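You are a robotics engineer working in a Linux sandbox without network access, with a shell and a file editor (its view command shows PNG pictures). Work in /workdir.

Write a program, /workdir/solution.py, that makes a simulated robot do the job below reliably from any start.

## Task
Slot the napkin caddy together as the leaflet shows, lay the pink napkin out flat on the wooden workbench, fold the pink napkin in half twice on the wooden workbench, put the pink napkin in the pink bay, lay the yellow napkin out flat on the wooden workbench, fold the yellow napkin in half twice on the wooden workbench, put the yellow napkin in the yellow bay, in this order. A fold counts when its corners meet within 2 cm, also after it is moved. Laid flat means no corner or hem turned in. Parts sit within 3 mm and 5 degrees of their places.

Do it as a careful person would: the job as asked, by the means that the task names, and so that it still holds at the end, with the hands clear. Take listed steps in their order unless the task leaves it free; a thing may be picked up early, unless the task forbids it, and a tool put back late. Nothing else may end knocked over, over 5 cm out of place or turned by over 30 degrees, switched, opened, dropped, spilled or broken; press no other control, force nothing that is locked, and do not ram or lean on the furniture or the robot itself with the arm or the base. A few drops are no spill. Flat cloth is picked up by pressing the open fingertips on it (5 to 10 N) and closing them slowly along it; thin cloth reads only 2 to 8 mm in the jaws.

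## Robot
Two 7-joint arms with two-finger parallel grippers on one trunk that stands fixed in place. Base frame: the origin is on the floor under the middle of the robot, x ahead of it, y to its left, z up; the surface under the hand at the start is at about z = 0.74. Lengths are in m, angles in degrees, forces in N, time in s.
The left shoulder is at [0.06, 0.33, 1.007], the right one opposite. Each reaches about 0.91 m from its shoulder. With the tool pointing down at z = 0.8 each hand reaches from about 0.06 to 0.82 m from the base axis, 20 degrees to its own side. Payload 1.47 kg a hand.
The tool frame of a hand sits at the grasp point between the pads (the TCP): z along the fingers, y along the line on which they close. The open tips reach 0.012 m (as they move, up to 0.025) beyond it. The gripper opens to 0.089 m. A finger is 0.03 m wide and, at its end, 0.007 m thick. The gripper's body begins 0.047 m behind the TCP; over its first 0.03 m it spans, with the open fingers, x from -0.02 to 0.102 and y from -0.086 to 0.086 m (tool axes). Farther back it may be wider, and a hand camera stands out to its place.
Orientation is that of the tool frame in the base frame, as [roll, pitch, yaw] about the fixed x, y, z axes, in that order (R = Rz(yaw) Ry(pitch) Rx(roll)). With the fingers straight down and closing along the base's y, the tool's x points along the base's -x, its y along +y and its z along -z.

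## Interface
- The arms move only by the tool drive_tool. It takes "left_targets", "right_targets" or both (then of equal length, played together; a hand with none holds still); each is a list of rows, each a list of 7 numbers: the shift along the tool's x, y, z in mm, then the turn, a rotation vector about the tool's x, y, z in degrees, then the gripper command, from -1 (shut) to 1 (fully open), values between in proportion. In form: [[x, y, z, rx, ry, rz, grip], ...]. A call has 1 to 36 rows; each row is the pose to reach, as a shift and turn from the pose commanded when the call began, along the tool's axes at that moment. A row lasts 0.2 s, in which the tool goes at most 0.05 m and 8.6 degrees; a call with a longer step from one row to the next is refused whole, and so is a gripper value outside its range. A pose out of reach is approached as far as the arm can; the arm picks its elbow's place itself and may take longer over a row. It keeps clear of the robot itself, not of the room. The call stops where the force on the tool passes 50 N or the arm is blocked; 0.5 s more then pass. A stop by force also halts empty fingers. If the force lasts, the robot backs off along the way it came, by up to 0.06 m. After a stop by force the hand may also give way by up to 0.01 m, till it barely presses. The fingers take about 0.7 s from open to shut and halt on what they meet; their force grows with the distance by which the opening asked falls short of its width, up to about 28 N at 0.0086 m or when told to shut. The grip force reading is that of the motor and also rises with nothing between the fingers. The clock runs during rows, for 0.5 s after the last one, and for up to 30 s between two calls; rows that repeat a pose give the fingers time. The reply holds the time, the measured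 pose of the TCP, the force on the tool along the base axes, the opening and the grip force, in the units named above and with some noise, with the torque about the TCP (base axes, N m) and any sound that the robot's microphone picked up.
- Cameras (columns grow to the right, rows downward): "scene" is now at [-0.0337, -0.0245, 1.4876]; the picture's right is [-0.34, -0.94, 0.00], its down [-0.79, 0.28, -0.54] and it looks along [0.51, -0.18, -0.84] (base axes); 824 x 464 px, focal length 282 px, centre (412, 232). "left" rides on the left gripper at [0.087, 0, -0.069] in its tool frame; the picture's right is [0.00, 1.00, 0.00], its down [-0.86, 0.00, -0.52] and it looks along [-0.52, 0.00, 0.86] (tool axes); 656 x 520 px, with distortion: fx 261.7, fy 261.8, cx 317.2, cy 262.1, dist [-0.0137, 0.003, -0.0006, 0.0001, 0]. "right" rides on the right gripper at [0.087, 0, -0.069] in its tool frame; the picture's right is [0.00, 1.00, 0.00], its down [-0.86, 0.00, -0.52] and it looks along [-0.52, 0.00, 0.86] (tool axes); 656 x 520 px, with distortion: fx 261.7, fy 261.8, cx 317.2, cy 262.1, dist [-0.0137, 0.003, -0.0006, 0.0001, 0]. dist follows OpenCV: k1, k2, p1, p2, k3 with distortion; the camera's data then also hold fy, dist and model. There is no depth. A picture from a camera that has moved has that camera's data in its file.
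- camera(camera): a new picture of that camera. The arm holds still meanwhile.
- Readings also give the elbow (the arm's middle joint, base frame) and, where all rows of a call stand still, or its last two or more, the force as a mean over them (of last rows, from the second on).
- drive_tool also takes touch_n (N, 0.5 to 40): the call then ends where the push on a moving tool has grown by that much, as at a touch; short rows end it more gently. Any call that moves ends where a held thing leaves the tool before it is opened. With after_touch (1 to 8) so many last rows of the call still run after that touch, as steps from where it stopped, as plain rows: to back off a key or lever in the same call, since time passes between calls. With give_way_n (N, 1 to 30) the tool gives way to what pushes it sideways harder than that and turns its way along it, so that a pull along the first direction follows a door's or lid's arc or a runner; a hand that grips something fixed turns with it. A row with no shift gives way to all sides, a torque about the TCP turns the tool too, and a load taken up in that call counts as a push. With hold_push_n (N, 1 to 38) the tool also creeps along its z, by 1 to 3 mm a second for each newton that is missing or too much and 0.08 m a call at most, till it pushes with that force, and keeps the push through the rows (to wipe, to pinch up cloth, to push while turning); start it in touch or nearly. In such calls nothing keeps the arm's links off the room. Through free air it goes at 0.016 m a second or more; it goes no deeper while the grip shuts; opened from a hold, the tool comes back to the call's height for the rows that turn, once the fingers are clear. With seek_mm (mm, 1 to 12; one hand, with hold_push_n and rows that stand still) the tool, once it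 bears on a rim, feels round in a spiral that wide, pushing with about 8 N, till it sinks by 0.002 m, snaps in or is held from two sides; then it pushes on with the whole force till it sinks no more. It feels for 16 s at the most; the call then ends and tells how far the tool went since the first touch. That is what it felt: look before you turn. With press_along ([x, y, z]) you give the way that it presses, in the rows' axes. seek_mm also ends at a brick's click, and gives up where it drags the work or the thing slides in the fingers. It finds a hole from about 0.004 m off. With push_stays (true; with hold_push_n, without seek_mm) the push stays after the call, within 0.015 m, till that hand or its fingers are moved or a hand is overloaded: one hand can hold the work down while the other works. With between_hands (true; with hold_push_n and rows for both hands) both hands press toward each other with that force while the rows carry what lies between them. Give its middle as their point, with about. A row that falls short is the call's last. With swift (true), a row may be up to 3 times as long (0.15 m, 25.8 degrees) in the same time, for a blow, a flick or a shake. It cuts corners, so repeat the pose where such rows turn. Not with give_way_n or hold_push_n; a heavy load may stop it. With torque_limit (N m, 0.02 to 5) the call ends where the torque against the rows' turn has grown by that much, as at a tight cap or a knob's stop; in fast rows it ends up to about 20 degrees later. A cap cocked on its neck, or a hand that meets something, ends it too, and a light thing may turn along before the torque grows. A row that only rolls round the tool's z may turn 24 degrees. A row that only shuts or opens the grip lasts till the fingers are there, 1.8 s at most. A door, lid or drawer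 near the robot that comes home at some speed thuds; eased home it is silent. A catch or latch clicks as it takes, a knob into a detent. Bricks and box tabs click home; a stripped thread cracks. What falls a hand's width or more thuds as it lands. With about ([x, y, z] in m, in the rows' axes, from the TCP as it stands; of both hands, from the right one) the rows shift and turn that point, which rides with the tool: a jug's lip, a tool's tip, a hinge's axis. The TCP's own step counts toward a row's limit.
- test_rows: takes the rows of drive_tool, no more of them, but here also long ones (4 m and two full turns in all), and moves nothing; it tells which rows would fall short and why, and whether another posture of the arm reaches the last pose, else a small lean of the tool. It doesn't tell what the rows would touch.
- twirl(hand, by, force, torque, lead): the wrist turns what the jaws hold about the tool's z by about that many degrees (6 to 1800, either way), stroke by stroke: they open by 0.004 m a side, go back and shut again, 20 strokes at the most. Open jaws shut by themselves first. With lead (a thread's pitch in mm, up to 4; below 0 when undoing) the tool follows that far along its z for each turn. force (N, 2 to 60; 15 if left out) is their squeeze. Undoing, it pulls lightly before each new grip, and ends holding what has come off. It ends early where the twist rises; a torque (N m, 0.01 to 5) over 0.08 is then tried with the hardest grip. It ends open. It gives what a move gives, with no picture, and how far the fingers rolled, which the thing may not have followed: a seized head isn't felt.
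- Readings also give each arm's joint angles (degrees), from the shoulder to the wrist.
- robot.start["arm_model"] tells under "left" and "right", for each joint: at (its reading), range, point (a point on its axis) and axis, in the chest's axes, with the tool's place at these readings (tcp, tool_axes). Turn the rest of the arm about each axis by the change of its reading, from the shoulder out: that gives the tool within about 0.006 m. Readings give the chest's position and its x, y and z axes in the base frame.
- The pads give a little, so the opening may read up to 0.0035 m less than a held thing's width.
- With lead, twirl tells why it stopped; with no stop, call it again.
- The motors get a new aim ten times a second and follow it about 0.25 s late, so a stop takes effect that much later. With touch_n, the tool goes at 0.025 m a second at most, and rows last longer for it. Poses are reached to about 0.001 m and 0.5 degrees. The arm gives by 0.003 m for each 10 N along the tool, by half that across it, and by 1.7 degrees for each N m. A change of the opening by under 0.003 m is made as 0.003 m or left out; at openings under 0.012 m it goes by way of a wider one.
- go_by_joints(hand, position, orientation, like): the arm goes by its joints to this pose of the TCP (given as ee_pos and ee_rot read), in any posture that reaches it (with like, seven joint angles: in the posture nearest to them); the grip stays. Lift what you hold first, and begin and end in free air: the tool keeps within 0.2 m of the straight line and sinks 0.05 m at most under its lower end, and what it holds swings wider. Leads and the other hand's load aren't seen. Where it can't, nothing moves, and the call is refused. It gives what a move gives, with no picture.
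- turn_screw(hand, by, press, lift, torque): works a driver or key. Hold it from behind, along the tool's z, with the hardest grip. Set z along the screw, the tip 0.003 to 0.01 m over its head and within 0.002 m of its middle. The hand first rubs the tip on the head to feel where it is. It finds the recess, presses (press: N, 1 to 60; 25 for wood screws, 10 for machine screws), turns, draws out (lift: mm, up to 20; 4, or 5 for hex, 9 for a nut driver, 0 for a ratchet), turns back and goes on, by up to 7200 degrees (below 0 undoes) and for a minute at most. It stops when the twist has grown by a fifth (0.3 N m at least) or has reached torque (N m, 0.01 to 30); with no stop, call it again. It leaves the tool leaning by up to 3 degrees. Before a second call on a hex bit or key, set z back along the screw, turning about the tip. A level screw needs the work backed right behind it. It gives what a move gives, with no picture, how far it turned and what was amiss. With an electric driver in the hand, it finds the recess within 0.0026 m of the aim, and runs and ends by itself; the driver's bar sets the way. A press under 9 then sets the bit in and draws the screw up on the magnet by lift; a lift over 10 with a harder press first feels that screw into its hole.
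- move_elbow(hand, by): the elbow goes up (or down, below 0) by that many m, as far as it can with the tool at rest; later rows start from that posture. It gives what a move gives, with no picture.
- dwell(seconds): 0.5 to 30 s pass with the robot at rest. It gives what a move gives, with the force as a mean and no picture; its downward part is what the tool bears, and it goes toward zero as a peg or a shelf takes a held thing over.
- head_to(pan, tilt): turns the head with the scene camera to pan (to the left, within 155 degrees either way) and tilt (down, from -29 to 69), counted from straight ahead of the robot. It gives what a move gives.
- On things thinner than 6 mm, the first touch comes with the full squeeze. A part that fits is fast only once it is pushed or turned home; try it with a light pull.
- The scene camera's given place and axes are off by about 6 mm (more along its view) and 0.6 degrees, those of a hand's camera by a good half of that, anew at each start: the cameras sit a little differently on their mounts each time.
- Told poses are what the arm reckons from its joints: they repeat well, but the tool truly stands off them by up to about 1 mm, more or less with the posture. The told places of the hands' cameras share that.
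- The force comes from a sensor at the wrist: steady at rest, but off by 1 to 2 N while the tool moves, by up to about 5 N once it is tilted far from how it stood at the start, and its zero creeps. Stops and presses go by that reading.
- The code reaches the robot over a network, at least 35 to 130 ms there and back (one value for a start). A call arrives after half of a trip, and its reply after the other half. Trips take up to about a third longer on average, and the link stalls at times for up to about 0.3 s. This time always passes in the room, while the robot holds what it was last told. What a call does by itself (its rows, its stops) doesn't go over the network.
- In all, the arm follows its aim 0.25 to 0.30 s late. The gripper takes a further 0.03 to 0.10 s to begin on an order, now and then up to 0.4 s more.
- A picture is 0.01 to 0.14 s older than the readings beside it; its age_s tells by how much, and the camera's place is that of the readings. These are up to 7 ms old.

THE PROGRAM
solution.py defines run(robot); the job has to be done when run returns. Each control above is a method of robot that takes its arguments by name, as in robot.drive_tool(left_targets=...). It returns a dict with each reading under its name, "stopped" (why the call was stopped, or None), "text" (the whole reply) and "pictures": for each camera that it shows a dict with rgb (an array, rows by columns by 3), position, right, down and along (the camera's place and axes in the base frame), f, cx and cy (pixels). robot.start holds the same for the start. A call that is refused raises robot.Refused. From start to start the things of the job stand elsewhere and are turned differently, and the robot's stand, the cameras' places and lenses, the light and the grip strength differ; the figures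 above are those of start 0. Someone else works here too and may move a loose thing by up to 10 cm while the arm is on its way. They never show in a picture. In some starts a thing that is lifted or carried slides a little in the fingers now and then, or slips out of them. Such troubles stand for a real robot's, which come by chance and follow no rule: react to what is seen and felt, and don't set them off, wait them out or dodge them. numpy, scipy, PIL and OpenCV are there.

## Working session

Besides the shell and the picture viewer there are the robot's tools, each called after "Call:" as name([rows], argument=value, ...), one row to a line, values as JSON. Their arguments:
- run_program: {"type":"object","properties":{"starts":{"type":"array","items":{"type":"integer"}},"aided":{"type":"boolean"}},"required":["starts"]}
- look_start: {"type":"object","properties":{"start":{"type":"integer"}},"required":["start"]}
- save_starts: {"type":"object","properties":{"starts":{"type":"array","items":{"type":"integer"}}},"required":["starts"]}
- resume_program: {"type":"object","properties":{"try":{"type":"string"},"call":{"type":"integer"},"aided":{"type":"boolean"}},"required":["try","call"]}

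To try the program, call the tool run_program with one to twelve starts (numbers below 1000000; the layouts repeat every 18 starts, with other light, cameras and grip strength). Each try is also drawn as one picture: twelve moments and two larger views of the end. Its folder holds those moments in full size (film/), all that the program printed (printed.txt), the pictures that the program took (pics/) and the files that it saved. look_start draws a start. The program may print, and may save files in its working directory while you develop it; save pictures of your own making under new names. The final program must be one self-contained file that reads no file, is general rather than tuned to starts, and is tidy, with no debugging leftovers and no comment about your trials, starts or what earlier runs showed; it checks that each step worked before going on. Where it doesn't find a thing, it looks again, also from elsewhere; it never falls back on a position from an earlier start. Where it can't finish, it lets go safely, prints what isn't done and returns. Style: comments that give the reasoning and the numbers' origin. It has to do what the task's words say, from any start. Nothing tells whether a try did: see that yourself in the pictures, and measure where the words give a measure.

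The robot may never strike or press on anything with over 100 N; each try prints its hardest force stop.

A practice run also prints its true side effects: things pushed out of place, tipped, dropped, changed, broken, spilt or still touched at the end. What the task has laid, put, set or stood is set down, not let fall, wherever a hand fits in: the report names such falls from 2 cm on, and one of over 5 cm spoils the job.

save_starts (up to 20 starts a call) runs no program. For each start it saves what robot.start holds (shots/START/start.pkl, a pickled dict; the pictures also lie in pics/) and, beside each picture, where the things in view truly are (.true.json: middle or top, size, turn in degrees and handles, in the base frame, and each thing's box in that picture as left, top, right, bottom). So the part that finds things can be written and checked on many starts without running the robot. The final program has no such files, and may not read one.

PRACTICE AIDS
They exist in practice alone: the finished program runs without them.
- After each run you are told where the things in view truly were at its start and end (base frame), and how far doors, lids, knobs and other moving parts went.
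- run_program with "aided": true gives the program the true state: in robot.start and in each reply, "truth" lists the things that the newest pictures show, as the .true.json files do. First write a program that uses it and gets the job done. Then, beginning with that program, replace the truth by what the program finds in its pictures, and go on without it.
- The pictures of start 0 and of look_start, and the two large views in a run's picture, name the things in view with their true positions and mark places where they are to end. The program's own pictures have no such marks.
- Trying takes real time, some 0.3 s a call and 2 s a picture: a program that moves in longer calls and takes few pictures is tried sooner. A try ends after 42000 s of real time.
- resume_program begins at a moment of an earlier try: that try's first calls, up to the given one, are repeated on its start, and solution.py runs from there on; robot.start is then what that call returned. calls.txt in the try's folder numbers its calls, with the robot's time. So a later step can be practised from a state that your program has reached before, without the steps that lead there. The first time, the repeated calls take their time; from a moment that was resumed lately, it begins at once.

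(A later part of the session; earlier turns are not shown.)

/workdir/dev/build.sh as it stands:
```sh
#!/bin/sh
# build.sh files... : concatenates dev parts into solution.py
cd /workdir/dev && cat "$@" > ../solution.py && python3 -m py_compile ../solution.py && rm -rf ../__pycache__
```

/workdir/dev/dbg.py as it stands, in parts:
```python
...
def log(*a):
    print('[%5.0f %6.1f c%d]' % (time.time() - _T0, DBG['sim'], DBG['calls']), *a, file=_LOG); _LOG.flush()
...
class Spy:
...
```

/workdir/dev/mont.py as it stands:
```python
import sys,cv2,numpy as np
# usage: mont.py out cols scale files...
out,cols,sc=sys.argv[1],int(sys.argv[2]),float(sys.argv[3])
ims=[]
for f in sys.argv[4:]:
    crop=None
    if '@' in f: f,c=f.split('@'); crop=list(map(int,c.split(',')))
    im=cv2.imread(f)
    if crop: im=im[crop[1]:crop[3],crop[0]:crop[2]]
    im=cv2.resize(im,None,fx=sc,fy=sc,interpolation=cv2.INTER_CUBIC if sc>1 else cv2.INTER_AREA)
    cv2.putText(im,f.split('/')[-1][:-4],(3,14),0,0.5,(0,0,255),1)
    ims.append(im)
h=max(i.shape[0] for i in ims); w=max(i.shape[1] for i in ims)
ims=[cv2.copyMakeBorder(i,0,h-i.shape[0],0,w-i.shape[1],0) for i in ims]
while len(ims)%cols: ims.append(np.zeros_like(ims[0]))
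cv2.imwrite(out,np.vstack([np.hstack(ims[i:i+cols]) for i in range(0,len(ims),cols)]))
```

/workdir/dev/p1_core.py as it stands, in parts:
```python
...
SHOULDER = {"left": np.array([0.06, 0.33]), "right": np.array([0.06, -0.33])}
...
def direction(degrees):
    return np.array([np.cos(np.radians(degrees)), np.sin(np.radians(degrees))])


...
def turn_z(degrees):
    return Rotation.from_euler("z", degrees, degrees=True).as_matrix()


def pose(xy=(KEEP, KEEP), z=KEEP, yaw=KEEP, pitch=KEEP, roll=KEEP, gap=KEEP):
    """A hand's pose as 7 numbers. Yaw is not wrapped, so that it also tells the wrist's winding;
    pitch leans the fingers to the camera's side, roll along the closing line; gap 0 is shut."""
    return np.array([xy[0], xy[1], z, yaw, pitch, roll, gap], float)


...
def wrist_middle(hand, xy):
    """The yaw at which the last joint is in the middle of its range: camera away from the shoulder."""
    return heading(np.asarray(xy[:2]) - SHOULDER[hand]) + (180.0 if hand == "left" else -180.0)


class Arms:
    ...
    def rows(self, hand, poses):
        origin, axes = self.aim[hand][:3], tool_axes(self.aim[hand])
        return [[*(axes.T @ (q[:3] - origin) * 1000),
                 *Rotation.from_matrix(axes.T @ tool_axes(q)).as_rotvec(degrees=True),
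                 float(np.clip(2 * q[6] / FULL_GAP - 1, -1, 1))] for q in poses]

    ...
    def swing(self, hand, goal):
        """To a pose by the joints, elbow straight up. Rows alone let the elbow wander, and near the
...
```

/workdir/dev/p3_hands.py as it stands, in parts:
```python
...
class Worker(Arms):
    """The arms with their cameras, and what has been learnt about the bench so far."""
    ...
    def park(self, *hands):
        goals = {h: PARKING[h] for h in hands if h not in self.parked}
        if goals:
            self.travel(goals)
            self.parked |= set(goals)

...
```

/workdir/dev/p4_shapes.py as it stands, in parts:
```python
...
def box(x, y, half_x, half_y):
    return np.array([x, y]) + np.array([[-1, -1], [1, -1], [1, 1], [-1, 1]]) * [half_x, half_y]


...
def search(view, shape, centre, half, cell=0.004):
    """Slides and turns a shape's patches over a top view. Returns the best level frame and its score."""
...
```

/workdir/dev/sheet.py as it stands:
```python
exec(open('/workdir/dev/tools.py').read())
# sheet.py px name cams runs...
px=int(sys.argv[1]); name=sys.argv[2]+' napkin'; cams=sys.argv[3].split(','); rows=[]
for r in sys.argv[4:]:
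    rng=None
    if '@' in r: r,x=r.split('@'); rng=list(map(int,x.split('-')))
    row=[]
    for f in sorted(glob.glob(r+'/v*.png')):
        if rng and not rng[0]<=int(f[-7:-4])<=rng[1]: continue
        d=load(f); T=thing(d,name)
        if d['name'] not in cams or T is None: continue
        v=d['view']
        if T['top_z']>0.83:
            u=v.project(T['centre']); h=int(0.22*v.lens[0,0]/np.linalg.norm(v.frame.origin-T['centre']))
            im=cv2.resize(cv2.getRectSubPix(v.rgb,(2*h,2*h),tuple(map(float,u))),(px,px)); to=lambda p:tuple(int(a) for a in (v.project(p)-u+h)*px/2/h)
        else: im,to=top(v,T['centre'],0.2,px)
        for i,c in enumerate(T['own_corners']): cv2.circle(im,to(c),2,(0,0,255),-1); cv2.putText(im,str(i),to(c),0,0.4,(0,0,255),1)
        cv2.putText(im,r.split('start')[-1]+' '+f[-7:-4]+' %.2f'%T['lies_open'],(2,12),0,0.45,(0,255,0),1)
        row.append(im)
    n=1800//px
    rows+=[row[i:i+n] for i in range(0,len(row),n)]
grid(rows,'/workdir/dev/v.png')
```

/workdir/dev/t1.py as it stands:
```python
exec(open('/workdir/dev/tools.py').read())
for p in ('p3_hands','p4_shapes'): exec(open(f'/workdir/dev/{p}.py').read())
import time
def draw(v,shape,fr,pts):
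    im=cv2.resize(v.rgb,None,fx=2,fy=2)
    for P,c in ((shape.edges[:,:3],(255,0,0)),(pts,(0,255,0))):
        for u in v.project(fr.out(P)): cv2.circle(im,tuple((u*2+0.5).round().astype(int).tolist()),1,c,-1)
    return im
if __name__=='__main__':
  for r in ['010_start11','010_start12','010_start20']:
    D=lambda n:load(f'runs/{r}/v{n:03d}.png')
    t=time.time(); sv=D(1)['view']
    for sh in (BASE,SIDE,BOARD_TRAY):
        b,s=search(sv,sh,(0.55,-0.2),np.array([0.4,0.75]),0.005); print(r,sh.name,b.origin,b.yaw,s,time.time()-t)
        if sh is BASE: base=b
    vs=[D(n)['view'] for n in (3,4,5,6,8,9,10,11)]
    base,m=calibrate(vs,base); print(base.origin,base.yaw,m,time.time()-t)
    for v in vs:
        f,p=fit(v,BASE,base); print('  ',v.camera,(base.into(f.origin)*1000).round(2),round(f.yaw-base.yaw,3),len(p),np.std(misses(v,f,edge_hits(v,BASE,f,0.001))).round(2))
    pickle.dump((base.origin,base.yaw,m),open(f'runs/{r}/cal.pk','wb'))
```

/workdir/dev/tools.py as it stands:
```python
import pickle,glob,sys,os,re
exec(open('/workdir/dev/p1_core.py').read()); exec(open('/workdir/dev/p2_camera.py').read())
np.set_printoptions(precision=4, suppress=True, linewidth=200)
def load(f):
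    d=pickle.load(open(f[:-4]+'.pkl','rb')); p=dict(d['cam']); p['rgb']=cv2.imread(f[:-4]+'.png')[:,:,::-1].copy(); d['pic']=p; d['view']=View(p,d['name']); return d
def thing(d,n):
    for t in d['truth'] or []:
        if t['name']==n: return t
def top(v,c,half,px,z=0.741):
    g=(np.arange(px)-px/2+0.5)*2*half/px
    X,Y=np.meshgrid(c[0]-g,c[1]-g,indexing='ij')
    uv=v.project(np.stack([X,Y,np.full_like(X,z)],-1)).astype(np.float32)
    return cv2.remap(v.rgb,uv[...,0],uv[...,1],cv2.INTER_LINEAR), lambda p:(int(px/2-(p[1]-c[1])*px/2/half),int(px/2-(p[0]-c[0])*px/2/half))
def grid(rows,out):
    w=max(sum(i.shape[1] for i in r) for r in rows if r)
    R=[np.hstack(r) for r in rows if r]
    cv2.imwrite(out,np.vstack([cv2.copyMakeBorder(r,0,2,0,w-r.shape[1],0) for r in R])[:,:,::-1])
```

```bash
cd /workdir/dev; cat > exp7.py <<'EOF'
def run(robot):
    robot=Spy(robot); w=Worker(robot); w.park('right'); hand='left'
    first=True
    for az in (-80,-50,-20,10):
        for ry in (-135,-90,0,90,135):
            xy=SHOULDER[hand]+0.36*direction(az); yaw=wrist_middle(hand,xy)+ry
            w.swing(hand,pose(xy,0.98,yaw,0,0,0.089))
            line=[]
            for z in (0.766,0.81,0.90,1.05):
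                ds=np.arange(0.30,0.07,-0.01)
                P=[pose(xy,z,yaw,0,0,0.03)]+[pose(SHOULDER[hand]+d*direction(az),z,yaw,0,0,0.03) for d in ds]
                r=robot.test_rows(left_targets=w.rows(hand,P)); t=r['text']
                if first: log(list(r.keys()),t); first=False
                import re
                m=re.search(r'rows? (\d+)',t); 
                line.append('%.2f %s'%(ds[int(m[1])-2],t[m.end():].split('(')[-1][:40]) if m else 'ok')
            log('R',az,ry,line)
EOF
./build.sh p1_core.py p2_camera.py p3_hands.py dbg.py exp7.py; sed -n 1,12p ../runs/015_start47/calls.txt | tr '\n' ';'
```

```text
1 2.2 s go_by_joints;2 5.6 s go_by_joints;3 6.8 s drive_tool;4 6.8 s camera;5 10.1 s go_by_joints;6 12.1 s drive_tool;7 12.1 s camera;8 13.8 s go_by_joints;9 15.0 s drive_tool;10 18.4 s go_by_joints;11 20.4 s drive_tool;12 20.4 s camera;
```

Call:
resume_program(try="015_start47", call=1, aided=true)

```text
start 47: the program ran to its end; ended at 66 s after 102 calls; force stops 0; side effects: none; picture: runs/016_start47/film.png
truly, at the start (base frame, m): caddy side middle [0.468, -0.49, 0.762], turned -90.0 degrees; caddy side middle [0.468, -0.44, 0.762], turned 90.0 degrees; caddy end board middle [0.571, -0.029, 0.776], turned -89.0 degrees; caddy end board middle [0.631, -0.028, 0.776], turned -89.0 degrees; caddy divider middle [0.691, -0.028, 0.796], turned -89.0 degrees; pink napkin middle [0.283, 0.268, 0.763], its own corners [[0.307, 0.266, 0.751], [0.271, 0.194, 0.745], [0.341, 0.222, 0.741], [0.336, 0.329, 0.741]], 21% lying open; wooden workbench top [0.598, -0.36, 0.74], turned -90.0 degrees; pink bay top [0.482, -0.282, 0.748], turned 93.0 degrees; yellow napkin middle [0.485, 0.229, 0.752], its own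 corners [[0.556, 0.327, 0.752], [0.521, 0.268, 0.741], [0.389, 0.121, 0.741], [0.485, 0.282, 0.756]], 30% lying open; yellow bay top [0.316, -0.29, 0.748], turned 93.0 degrees; napkin caddy middle [0.399, -0.286, 0.756], turned 93.0 degrees; board tray middle [0.631, -0.028, 0.751], turned -89.0 degrees; narrow tray middle [0.468, -0.465, 0.747], turned -90.0 degrees
truly, at the end (base frame, m): caddy side middle [0.468, -0.49, 0.762], turned -90.0 degrees; caddy side middle [0.468, -0.44, 0.762], turned 90.0 degrees; caddy end board middle [0.571, -0.029, 0.776], turned -89.0 degrees; caddy end board middle [0.631, -0.028, 0.776], turned -89.0 degrees; caddy divider middle [0.691, -0.028, 0.796], turned -89.0 degrees; pink napkin middle [0.283, 0.268, 0.763], its own corners [[0.307, 0.266, 0.751], [0.271, 0.194, 0.745], [0.341, 0.222, 0.741], [0.336, 0.329, 0.741]], 21% lying open; wooden workbench top [0.598, -0.36, 0.74], turned -90.0 degrees; pink bay top [0.482, -0.282, 0.748], turned 93.0 degrees; yellow napkin middle [0.485, 0.229, 0.752], its own corners [[0.556, 0.327, 0.752], [0.521, 0.268, 0.741], [0.389, 0.121, 0.741], [0.485, 0.282, 0.756]], 30% lying open; yellow bay top [0.316, -0.29, 0.748], turned 93.0 degrees; narrow tray middle [0.468, -0.465, 0.747], turned -90.0 degrees; napkin caddy middle [0.399, -0.286, 0.756], turned 93.0 degrees
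```

```bash
cd /workdir; grep -v "hand'" runs/016_start47/log.txt | cut -c18-330 | tail -24
```

```text
     r[0.2706, -0.5503, 0.9995][179.9, -0.1, 70.1] F[0.27, -0.19, -0.18] o0.0887 j7=-115 
 ['stopped', 'text', 'left hand would fall short', 'truth', 'pictures'] left hand would fall short: row 15, 16, 17, 18, 19, 20, 21, 22, 23, 24 (row 15: joint 4 at its end (1 is at the shoulder); short by 0.01 m and 0.0 degrees; no clear posture reaches the last pose from here)
 R -80 -135 ['0.17 1 is at the shoulder); short by 0.01 m a', '0.15 1 is at the shoulder); short by 0.009 m ', "0.12 row 20: the arm would meet the robot's b", "0.10 row 22: the arm would meet the robot's b"]
] R -80 -90 ['0.17 1 is at the shoulder); short by 0.01 m a', '0.15 1 is at the shoulder); short by 0.009 m ', "0.14 row 18: the arm would meet the robot's b", "0.11 row 21: the arm would meet the robot's b"]
] R -80 0 ['0.17 1 is at the shoulder); short by 0.01 m a', '0.15 1 is at the shoulder); short by 0.01 m a', "0.12 row 20: the arm would meet the robot's b", 'ok']
] R -80 90 ['0.17 1 is at the shoulder); short by 0.01 m a', '0.15 1 is at the shoulder); short by 0.009 m ', "0.14 row 18: the arm would meet the robot's b", "0.11 row 21: the arm would meet the robot's b"]
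] R -80 135 ["0.18 row 14: the arm would meet the robot's b", '0.16 1 is at the shoulder); short by 0.011 m ', "0.12 row 20: the arm would meet the robot's b", "0.09 row 23: the arm would meet the robot's b"]
] R -50 -135 ['0.17 1 is at the shoulder); short by 0.01 m a', '0.15 1 is at the shoulder); short by 0.009 m ', "0.12 row 20: the arm would meet the robot's b", "0.10 row 22: the arm would meet the robot's b"]
] R -50 -90 ['0.17 1 is at the shoulder); short by 0.01 m a', '0.15 1 is at the shoulder); short by 0.01 m a', "0.14 row 18: the arm would meet the robot's b", "0.11 row 21: the arm would meet the robot's b"]
] R -50 0 ['0.17 1 is at the shoulder); short by 0.01 m a', '0.15 1 is at the shoulder); short by 0.009 m ', "0.12 row 20: the arm would meet the robot's b", 'ok']
] R -50 90 ['0.17 1 is at the shoulder); short by 0.01 m a', '0.15 1 is at the shoulder); short by 0.01 m a', "0.14 row 18: the arm would meet the robot's b", "0.11 row 21: the arm would meet the robot's b"]
] R -50 135 ["0.18 row 14: the arm would meet the robot's b", '0.16 1 is at the shoulder); short by 0.011 m ', "0.12 row 20: the arm would meet the robot's b", "0.09 row 23: the arm would meet the robot's b"]
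] R -20 -135 ['0.17 1 is at the shoulder); short by 0.01 m a', '0.15 1 is at the shoulder); short by 0.01 m a', "0.13 row 19: the arm would meet the robot's b", "0.10 row 22: the arm would meet the robot's b"]
] R -20 -90 ['0.17 1 is at the shoulder); short by 0.01 m a', '0.15 1 is at the shoulder); short by 0.009 m ', "0.14 row 18: the arm would meet the robot's b", "0.11 row 21: the arm would meet the robot's b"]
] R -20 0 ['0.17 1 is at the shoulder); short by 0.01 m a', '0.15 1 is at the shoulder); short by 0.009 m ', "0.12 row 20: the arm would meet the robot's b", 'ok']
] R -20 90 ['0.17 1 is at the shoulder); short by 0.01 m a', '0.15 1 is at the shoulder); short by 0.01 m a', "0.14 row 18: the arm would meet the robot's b", "0.11 row 21: the arm would meet the robot's b"]
] R -20 135 ["0.18 row 14: the arm would meet the robot's b", '0.16 1 is at the shoulder); short by 0.01 m a', "0.12 row 20: the arm would meet the robot's b", "0.09 row 23: the arm would meet the robot's b"]
] R 10 -135 ['0.17 1 is at the shoulder); short by 0.01 m a', '0.15 1 is at the shoulder); short by 0.01 m a', "0.13 row 19: the arm would meet the robot's b", "0.10 row 22: the arm would meet the robot's b"]
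] R 10 -90 ['0.17 1 is at the shoulder); short by 0.01 m a', '0.15 1 is at the shoulder); short by 0.01 m a', "0.14 row 18: the arm would meet the robot's b", "0.11 row 21: the arm would meet the robot's b"]
] R 10 0 ['0.17 1 is at the shoulder); short by 0.01 m a', '0.15 1 is at the shoulder); short by 0.009 m ', "0.12 row 20: the arm would meet the robot's b", 'ok']
] R 10 90 ['0.17 1 is at the shoulder); short by 0.01 m a', '0.15 1 is at the shoulder); short by 0.009 m ', "0.14 row 18: the arm would meet the robot's b", "0.11 row 21: the arm would meet the robot's b"]
2] R 10 135 ["0.18 row 14: the arm would meet the robot's b", '0.16 1 is at the shoulder); short by 0.011 m ', "0.12 row 20: the arm would meet the robot's b", "0.09 row 23: the arm would meet the robot's b"]
```

```bash
cd /workdir
cat > dev/t4.py <<'EOF'
import json,glob,numpy as np,cv2,pickle
__name__='x'; exec(open('/workdir/dev/t1.py').read())
rows=[];row=[]
for s in range(18):
    f=glob.glob(f'shots/{s}/**/*scene*.true.json',recursive=True)[0]; T=json.load(open(f)); T=T if isinstance(T,list) else T['things']
    g=lambda n:[t for t in T if t['name']==n][0]
    if s==0: print(g('board tray'), g('pink napkin').keys())
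    b=g('wooden workbench')['top']; x0=b[0]-0.39; tr=g('board tray'); k=[k for k in tr if 'turn' in k or 'yaw' in k][0]
    R=turn_z(tr[k])[:2,:2]; P=np.array(tr['centre'][:2])+np.vstack([np.linspace(a,c,30) for a,c in zip(box(0,0,.1,.09),np.roll(box(0,0,.1,.09),1,0))])@R.T
    Y=np.array(g('yellow napkin')['corners'])[:,:2]; cad=g('napkin caddy')['centre']
    d=lambda Q,y:min([9]+list(Q[np.abs(Q[:,1]-y)<0.135,0]-x0))
    ys=b[1]+np.array([0.4,0.45,0.5,0.55,0.6])
    print(s,'x0 %.3f cy %.2f caddyL %.3f'%(x0,b[1],cad[1]+0.093-b[1]),'tray',[round(float(d(P,y)),3) for y in ys],'yellow',[round(float(d(Y,y)),2) for y in ys])
EOF
python3 dev/t4.py; python3 dev/mont.py dev/v.png 2 1.6 runs/015_start47/v001.png@150,20,650,400 runs/015_start38/v001.png@150,20,650,400
```

```text
{'name': 'board tray', 'centre': [0.674, -0.14, 0.751], 'size': [0.2, 0.18, 0.022], 'yaw': -97.0, 'tilt': 0, 'foot_top_z': [0.74, 0.762], 'box': [348, 157, 411, 204]} dict_keys(['name', 'centre', 'corners', 'top_z', 'own_corners', 'lies_open', 'box'])
0 x0 0.258 cy -0.46 caddyL 0.163 tray [0.319, 0.325, 0.331, 0.337, 9.0] yellow [0.37, 0.37, 0.37, 0.37, 0.37]
1 x0 0.258 cy -0.36 caddyL 0.163 tray [0.292, 0.293, 0.294, 9.0, 9.0] yellow [0.28, 0.28, 0.28, 0.27, 0.27]Traceback (most recent call last):
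  File "/workdir/dev/t4.py", line 8, in <module>
    b=g('wooden workbench')['top']; x0=b[0]-0.39; tr=g('board tray'); k=[k for k in tr if 'turn' in k or 'yaw' in k][0]
                                                     ~^^^^^^^^^^^^^^
  File "/workdir/dev/t4.py", line 6, in <lambda>
    g=lambda n:[t for t in T if t['name']==n][0]
               ~~~~~~~~~~~~~~~~~~~~~~~~~~~~~~^^^
IndexError: list index out of range
```

View /workdir/dev/v.png

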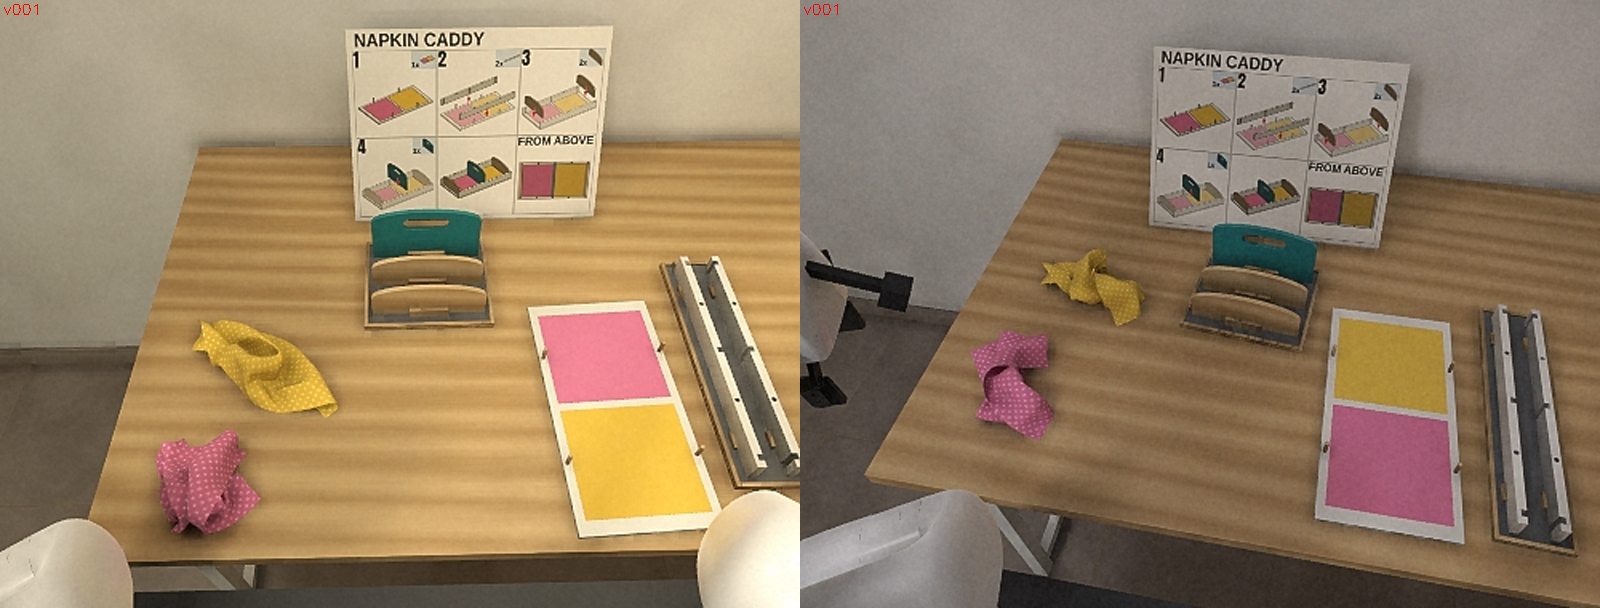

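```bash
cd /workdir; python3 - <<'EOF'
s=open('dev/t4.py').read()
s=s.replace("f=glob.glob(f'shots/{s}/**/*scene*.true.json',recursive=True)[0]; T=json.load(open(f)); T=T if isinstance(T,list) else T['things']","T=[]\n    for f in glob.glob(f'shots/{s}/**/*.true.json',recursive=True):\n        t=json.load(open(f)); T+=t if isinstance(t,list) else t['things']\n    if not any(t['name']=='board tray' for t in T):\n        e=dict([t for t in T if t['name']=='caddy divider'][0]); e['centre']=[e['centre'][0]-0.06,e['centre'][1]]; e['name']='board tray'; T.append(e)").replace("    if s==0: print(g('board tray'), g('pink napkin').keys())\n","")
open('dev/t4.py','w').write(s)
EOF
python3 dev/t4.py
```

```text
0 x0 0.258 cy -0.46 caddyL 0.163 tray [0.319, 0.325, 0.331, 0.337, 9.0] yellow [0.37, 0.37, 0.37, 0.37, 0.37]
1 x0 0.258 cy -0.36 caddyL 0.163 tray [0.292, 0.293, 0.294, 9.0, 9.0] yellow [0.28, 0.28, 0.28, 0.27, 0.27]
2 x0 0.258 cy -0.21 caddyL 0.163 tray [0.304, 0.309, 0.315, 9.0, 9.0] yellow [0.3, 0.3, 0.3, 0.3, 0.3]
3 x0 0.308 cy -0.21 caddyL 0.163 tray [0.277, 0.277, 0.277, 0.277, 9.0] yellow [0.27, 0.27, 0.27, 0.27, 0.27]
4 x0 0.258 cy -0.36 caddyL 0.198 tray [0.295, 0.295, 0.295, 0.295, 9.0] yellow [0.3, 0.3, 0.3, 0.3, 0.3]
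5 x0 0.258 cy -0.36 caddyL 0.163 tray [0.265, 0.268, 0.271, 0.273, 9.0] yellow [0.32, 0.32, 0.32, 0.32, 0.32]
6 x0 0.258 cy -0.36 caddyL 0.163 tray [0.286, 0.286, 0.286, 0.359, 9.0] yellow [0.32, 0.32, 0.32, 0.32, 0.32]
7 x0 0.258 cy -0.31 caddyL 0.163 tray [0.312, 0.312, 0.312, 0.318, 9.0] yellow [0.32, 0.32, 0.32, 0.32, 0.32]
8 x0 0.208 cy -0.31 caddyL 0.186 tray [0.275, 0.275, 0.275, 0.275, 9.0] yellow [0.27, 0.27, 0.27, 0.27, 0.4]
9 x0 0.208 cy -0.31 caddyL 0.175 tray [0.318, 0.318, 0.318, 0.454, 9.0] yellow [0.24, 0.24, 0.24, 0.24, 0.38]
10 x0 0.208 cy -0.31 caddyL 0.163 tray [0.29, 0.306, 0.324, 0.342, 9.0] yellow [0.31, 0.31, 0.31, 0.31, 0.31]
11 x0 0.208 cy -0.36 caddyL 0.167 tray [0.331, 0.331, 0.331, 0.331, 9.0] yellow [0.18, 0.18, 0.18, 0.18, 0.18]
12 x0 0.208 cy -0.51 caddyL 0.187 tray [0.305, 0.305, 0.305, 0.305, 9.0] yellow [0.27, 0.27, 0.27, 0.27, 0.27]
13 x0 0.258 cy -0.26 caddyL 0.163 tray [0.287, 0.287, 0.287, 0.457, 9.0] yellow [0.3, 0.3, 0.3, 0.3, 0.3]
14 x0 0.308 cy -0.31 caddyL 0.163 tray [0.294, 0.306, 0.317, 0.328, 9.0] yellow [0.33, 0.33, 0.33, 0.33, 0.33]
15 x0 0.258 cy -0.36 caddyL 0.163 tray [0.282, 0.282, 0.282, 0.282, 9.0] yellow [0.3, 0.3, 0.3, 0.3, 0.3]
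16 x0 0.208 cy -0.31 caddyL 0.163 tray [0.286, 0.286, 0.286, 9.0, 9.0] yellow [0.27, 0.27, 0.27, 0.27, 0.27]
17 x0 0.208 cy -0.31 caddyL 0.163 tray [0.309, 0.309, 0.309, 0.309, 9.0] yellow [0.32, 0.32, 0.32, 0.32, 0.32]
```

```bash
cd /workdir; python3 dev/sheet.py 200 pink left runs/007_start{1,4,6,8,10,14,19,28}; cp dev/v.png dev/v2.png; ls runs/008_start8 | tr '\n' ' ' | head -c 300; python3 dev/mont.py dev/v.png 5 1.3 $(for n in 002 003 004 005 006 012 013 014 015 016; do echo runs/008_start8/v$n.png@180,190,460,420; done)
```

```text
calls.txt film film.png log.txt pics printed.txt solution.py v001.pkl v001.png v002.pkl v002.png v003.pkl v003.png v004.pkl v004.png v005.pkl v005.png v006.pkl v006.png v007.pkl v007.png v008.pkl v008.png v009.pkl v009.png v010.pkl v010.png v011.pkl v011.png v012.pkl v012.png v013.pkl v013.png v014.
```

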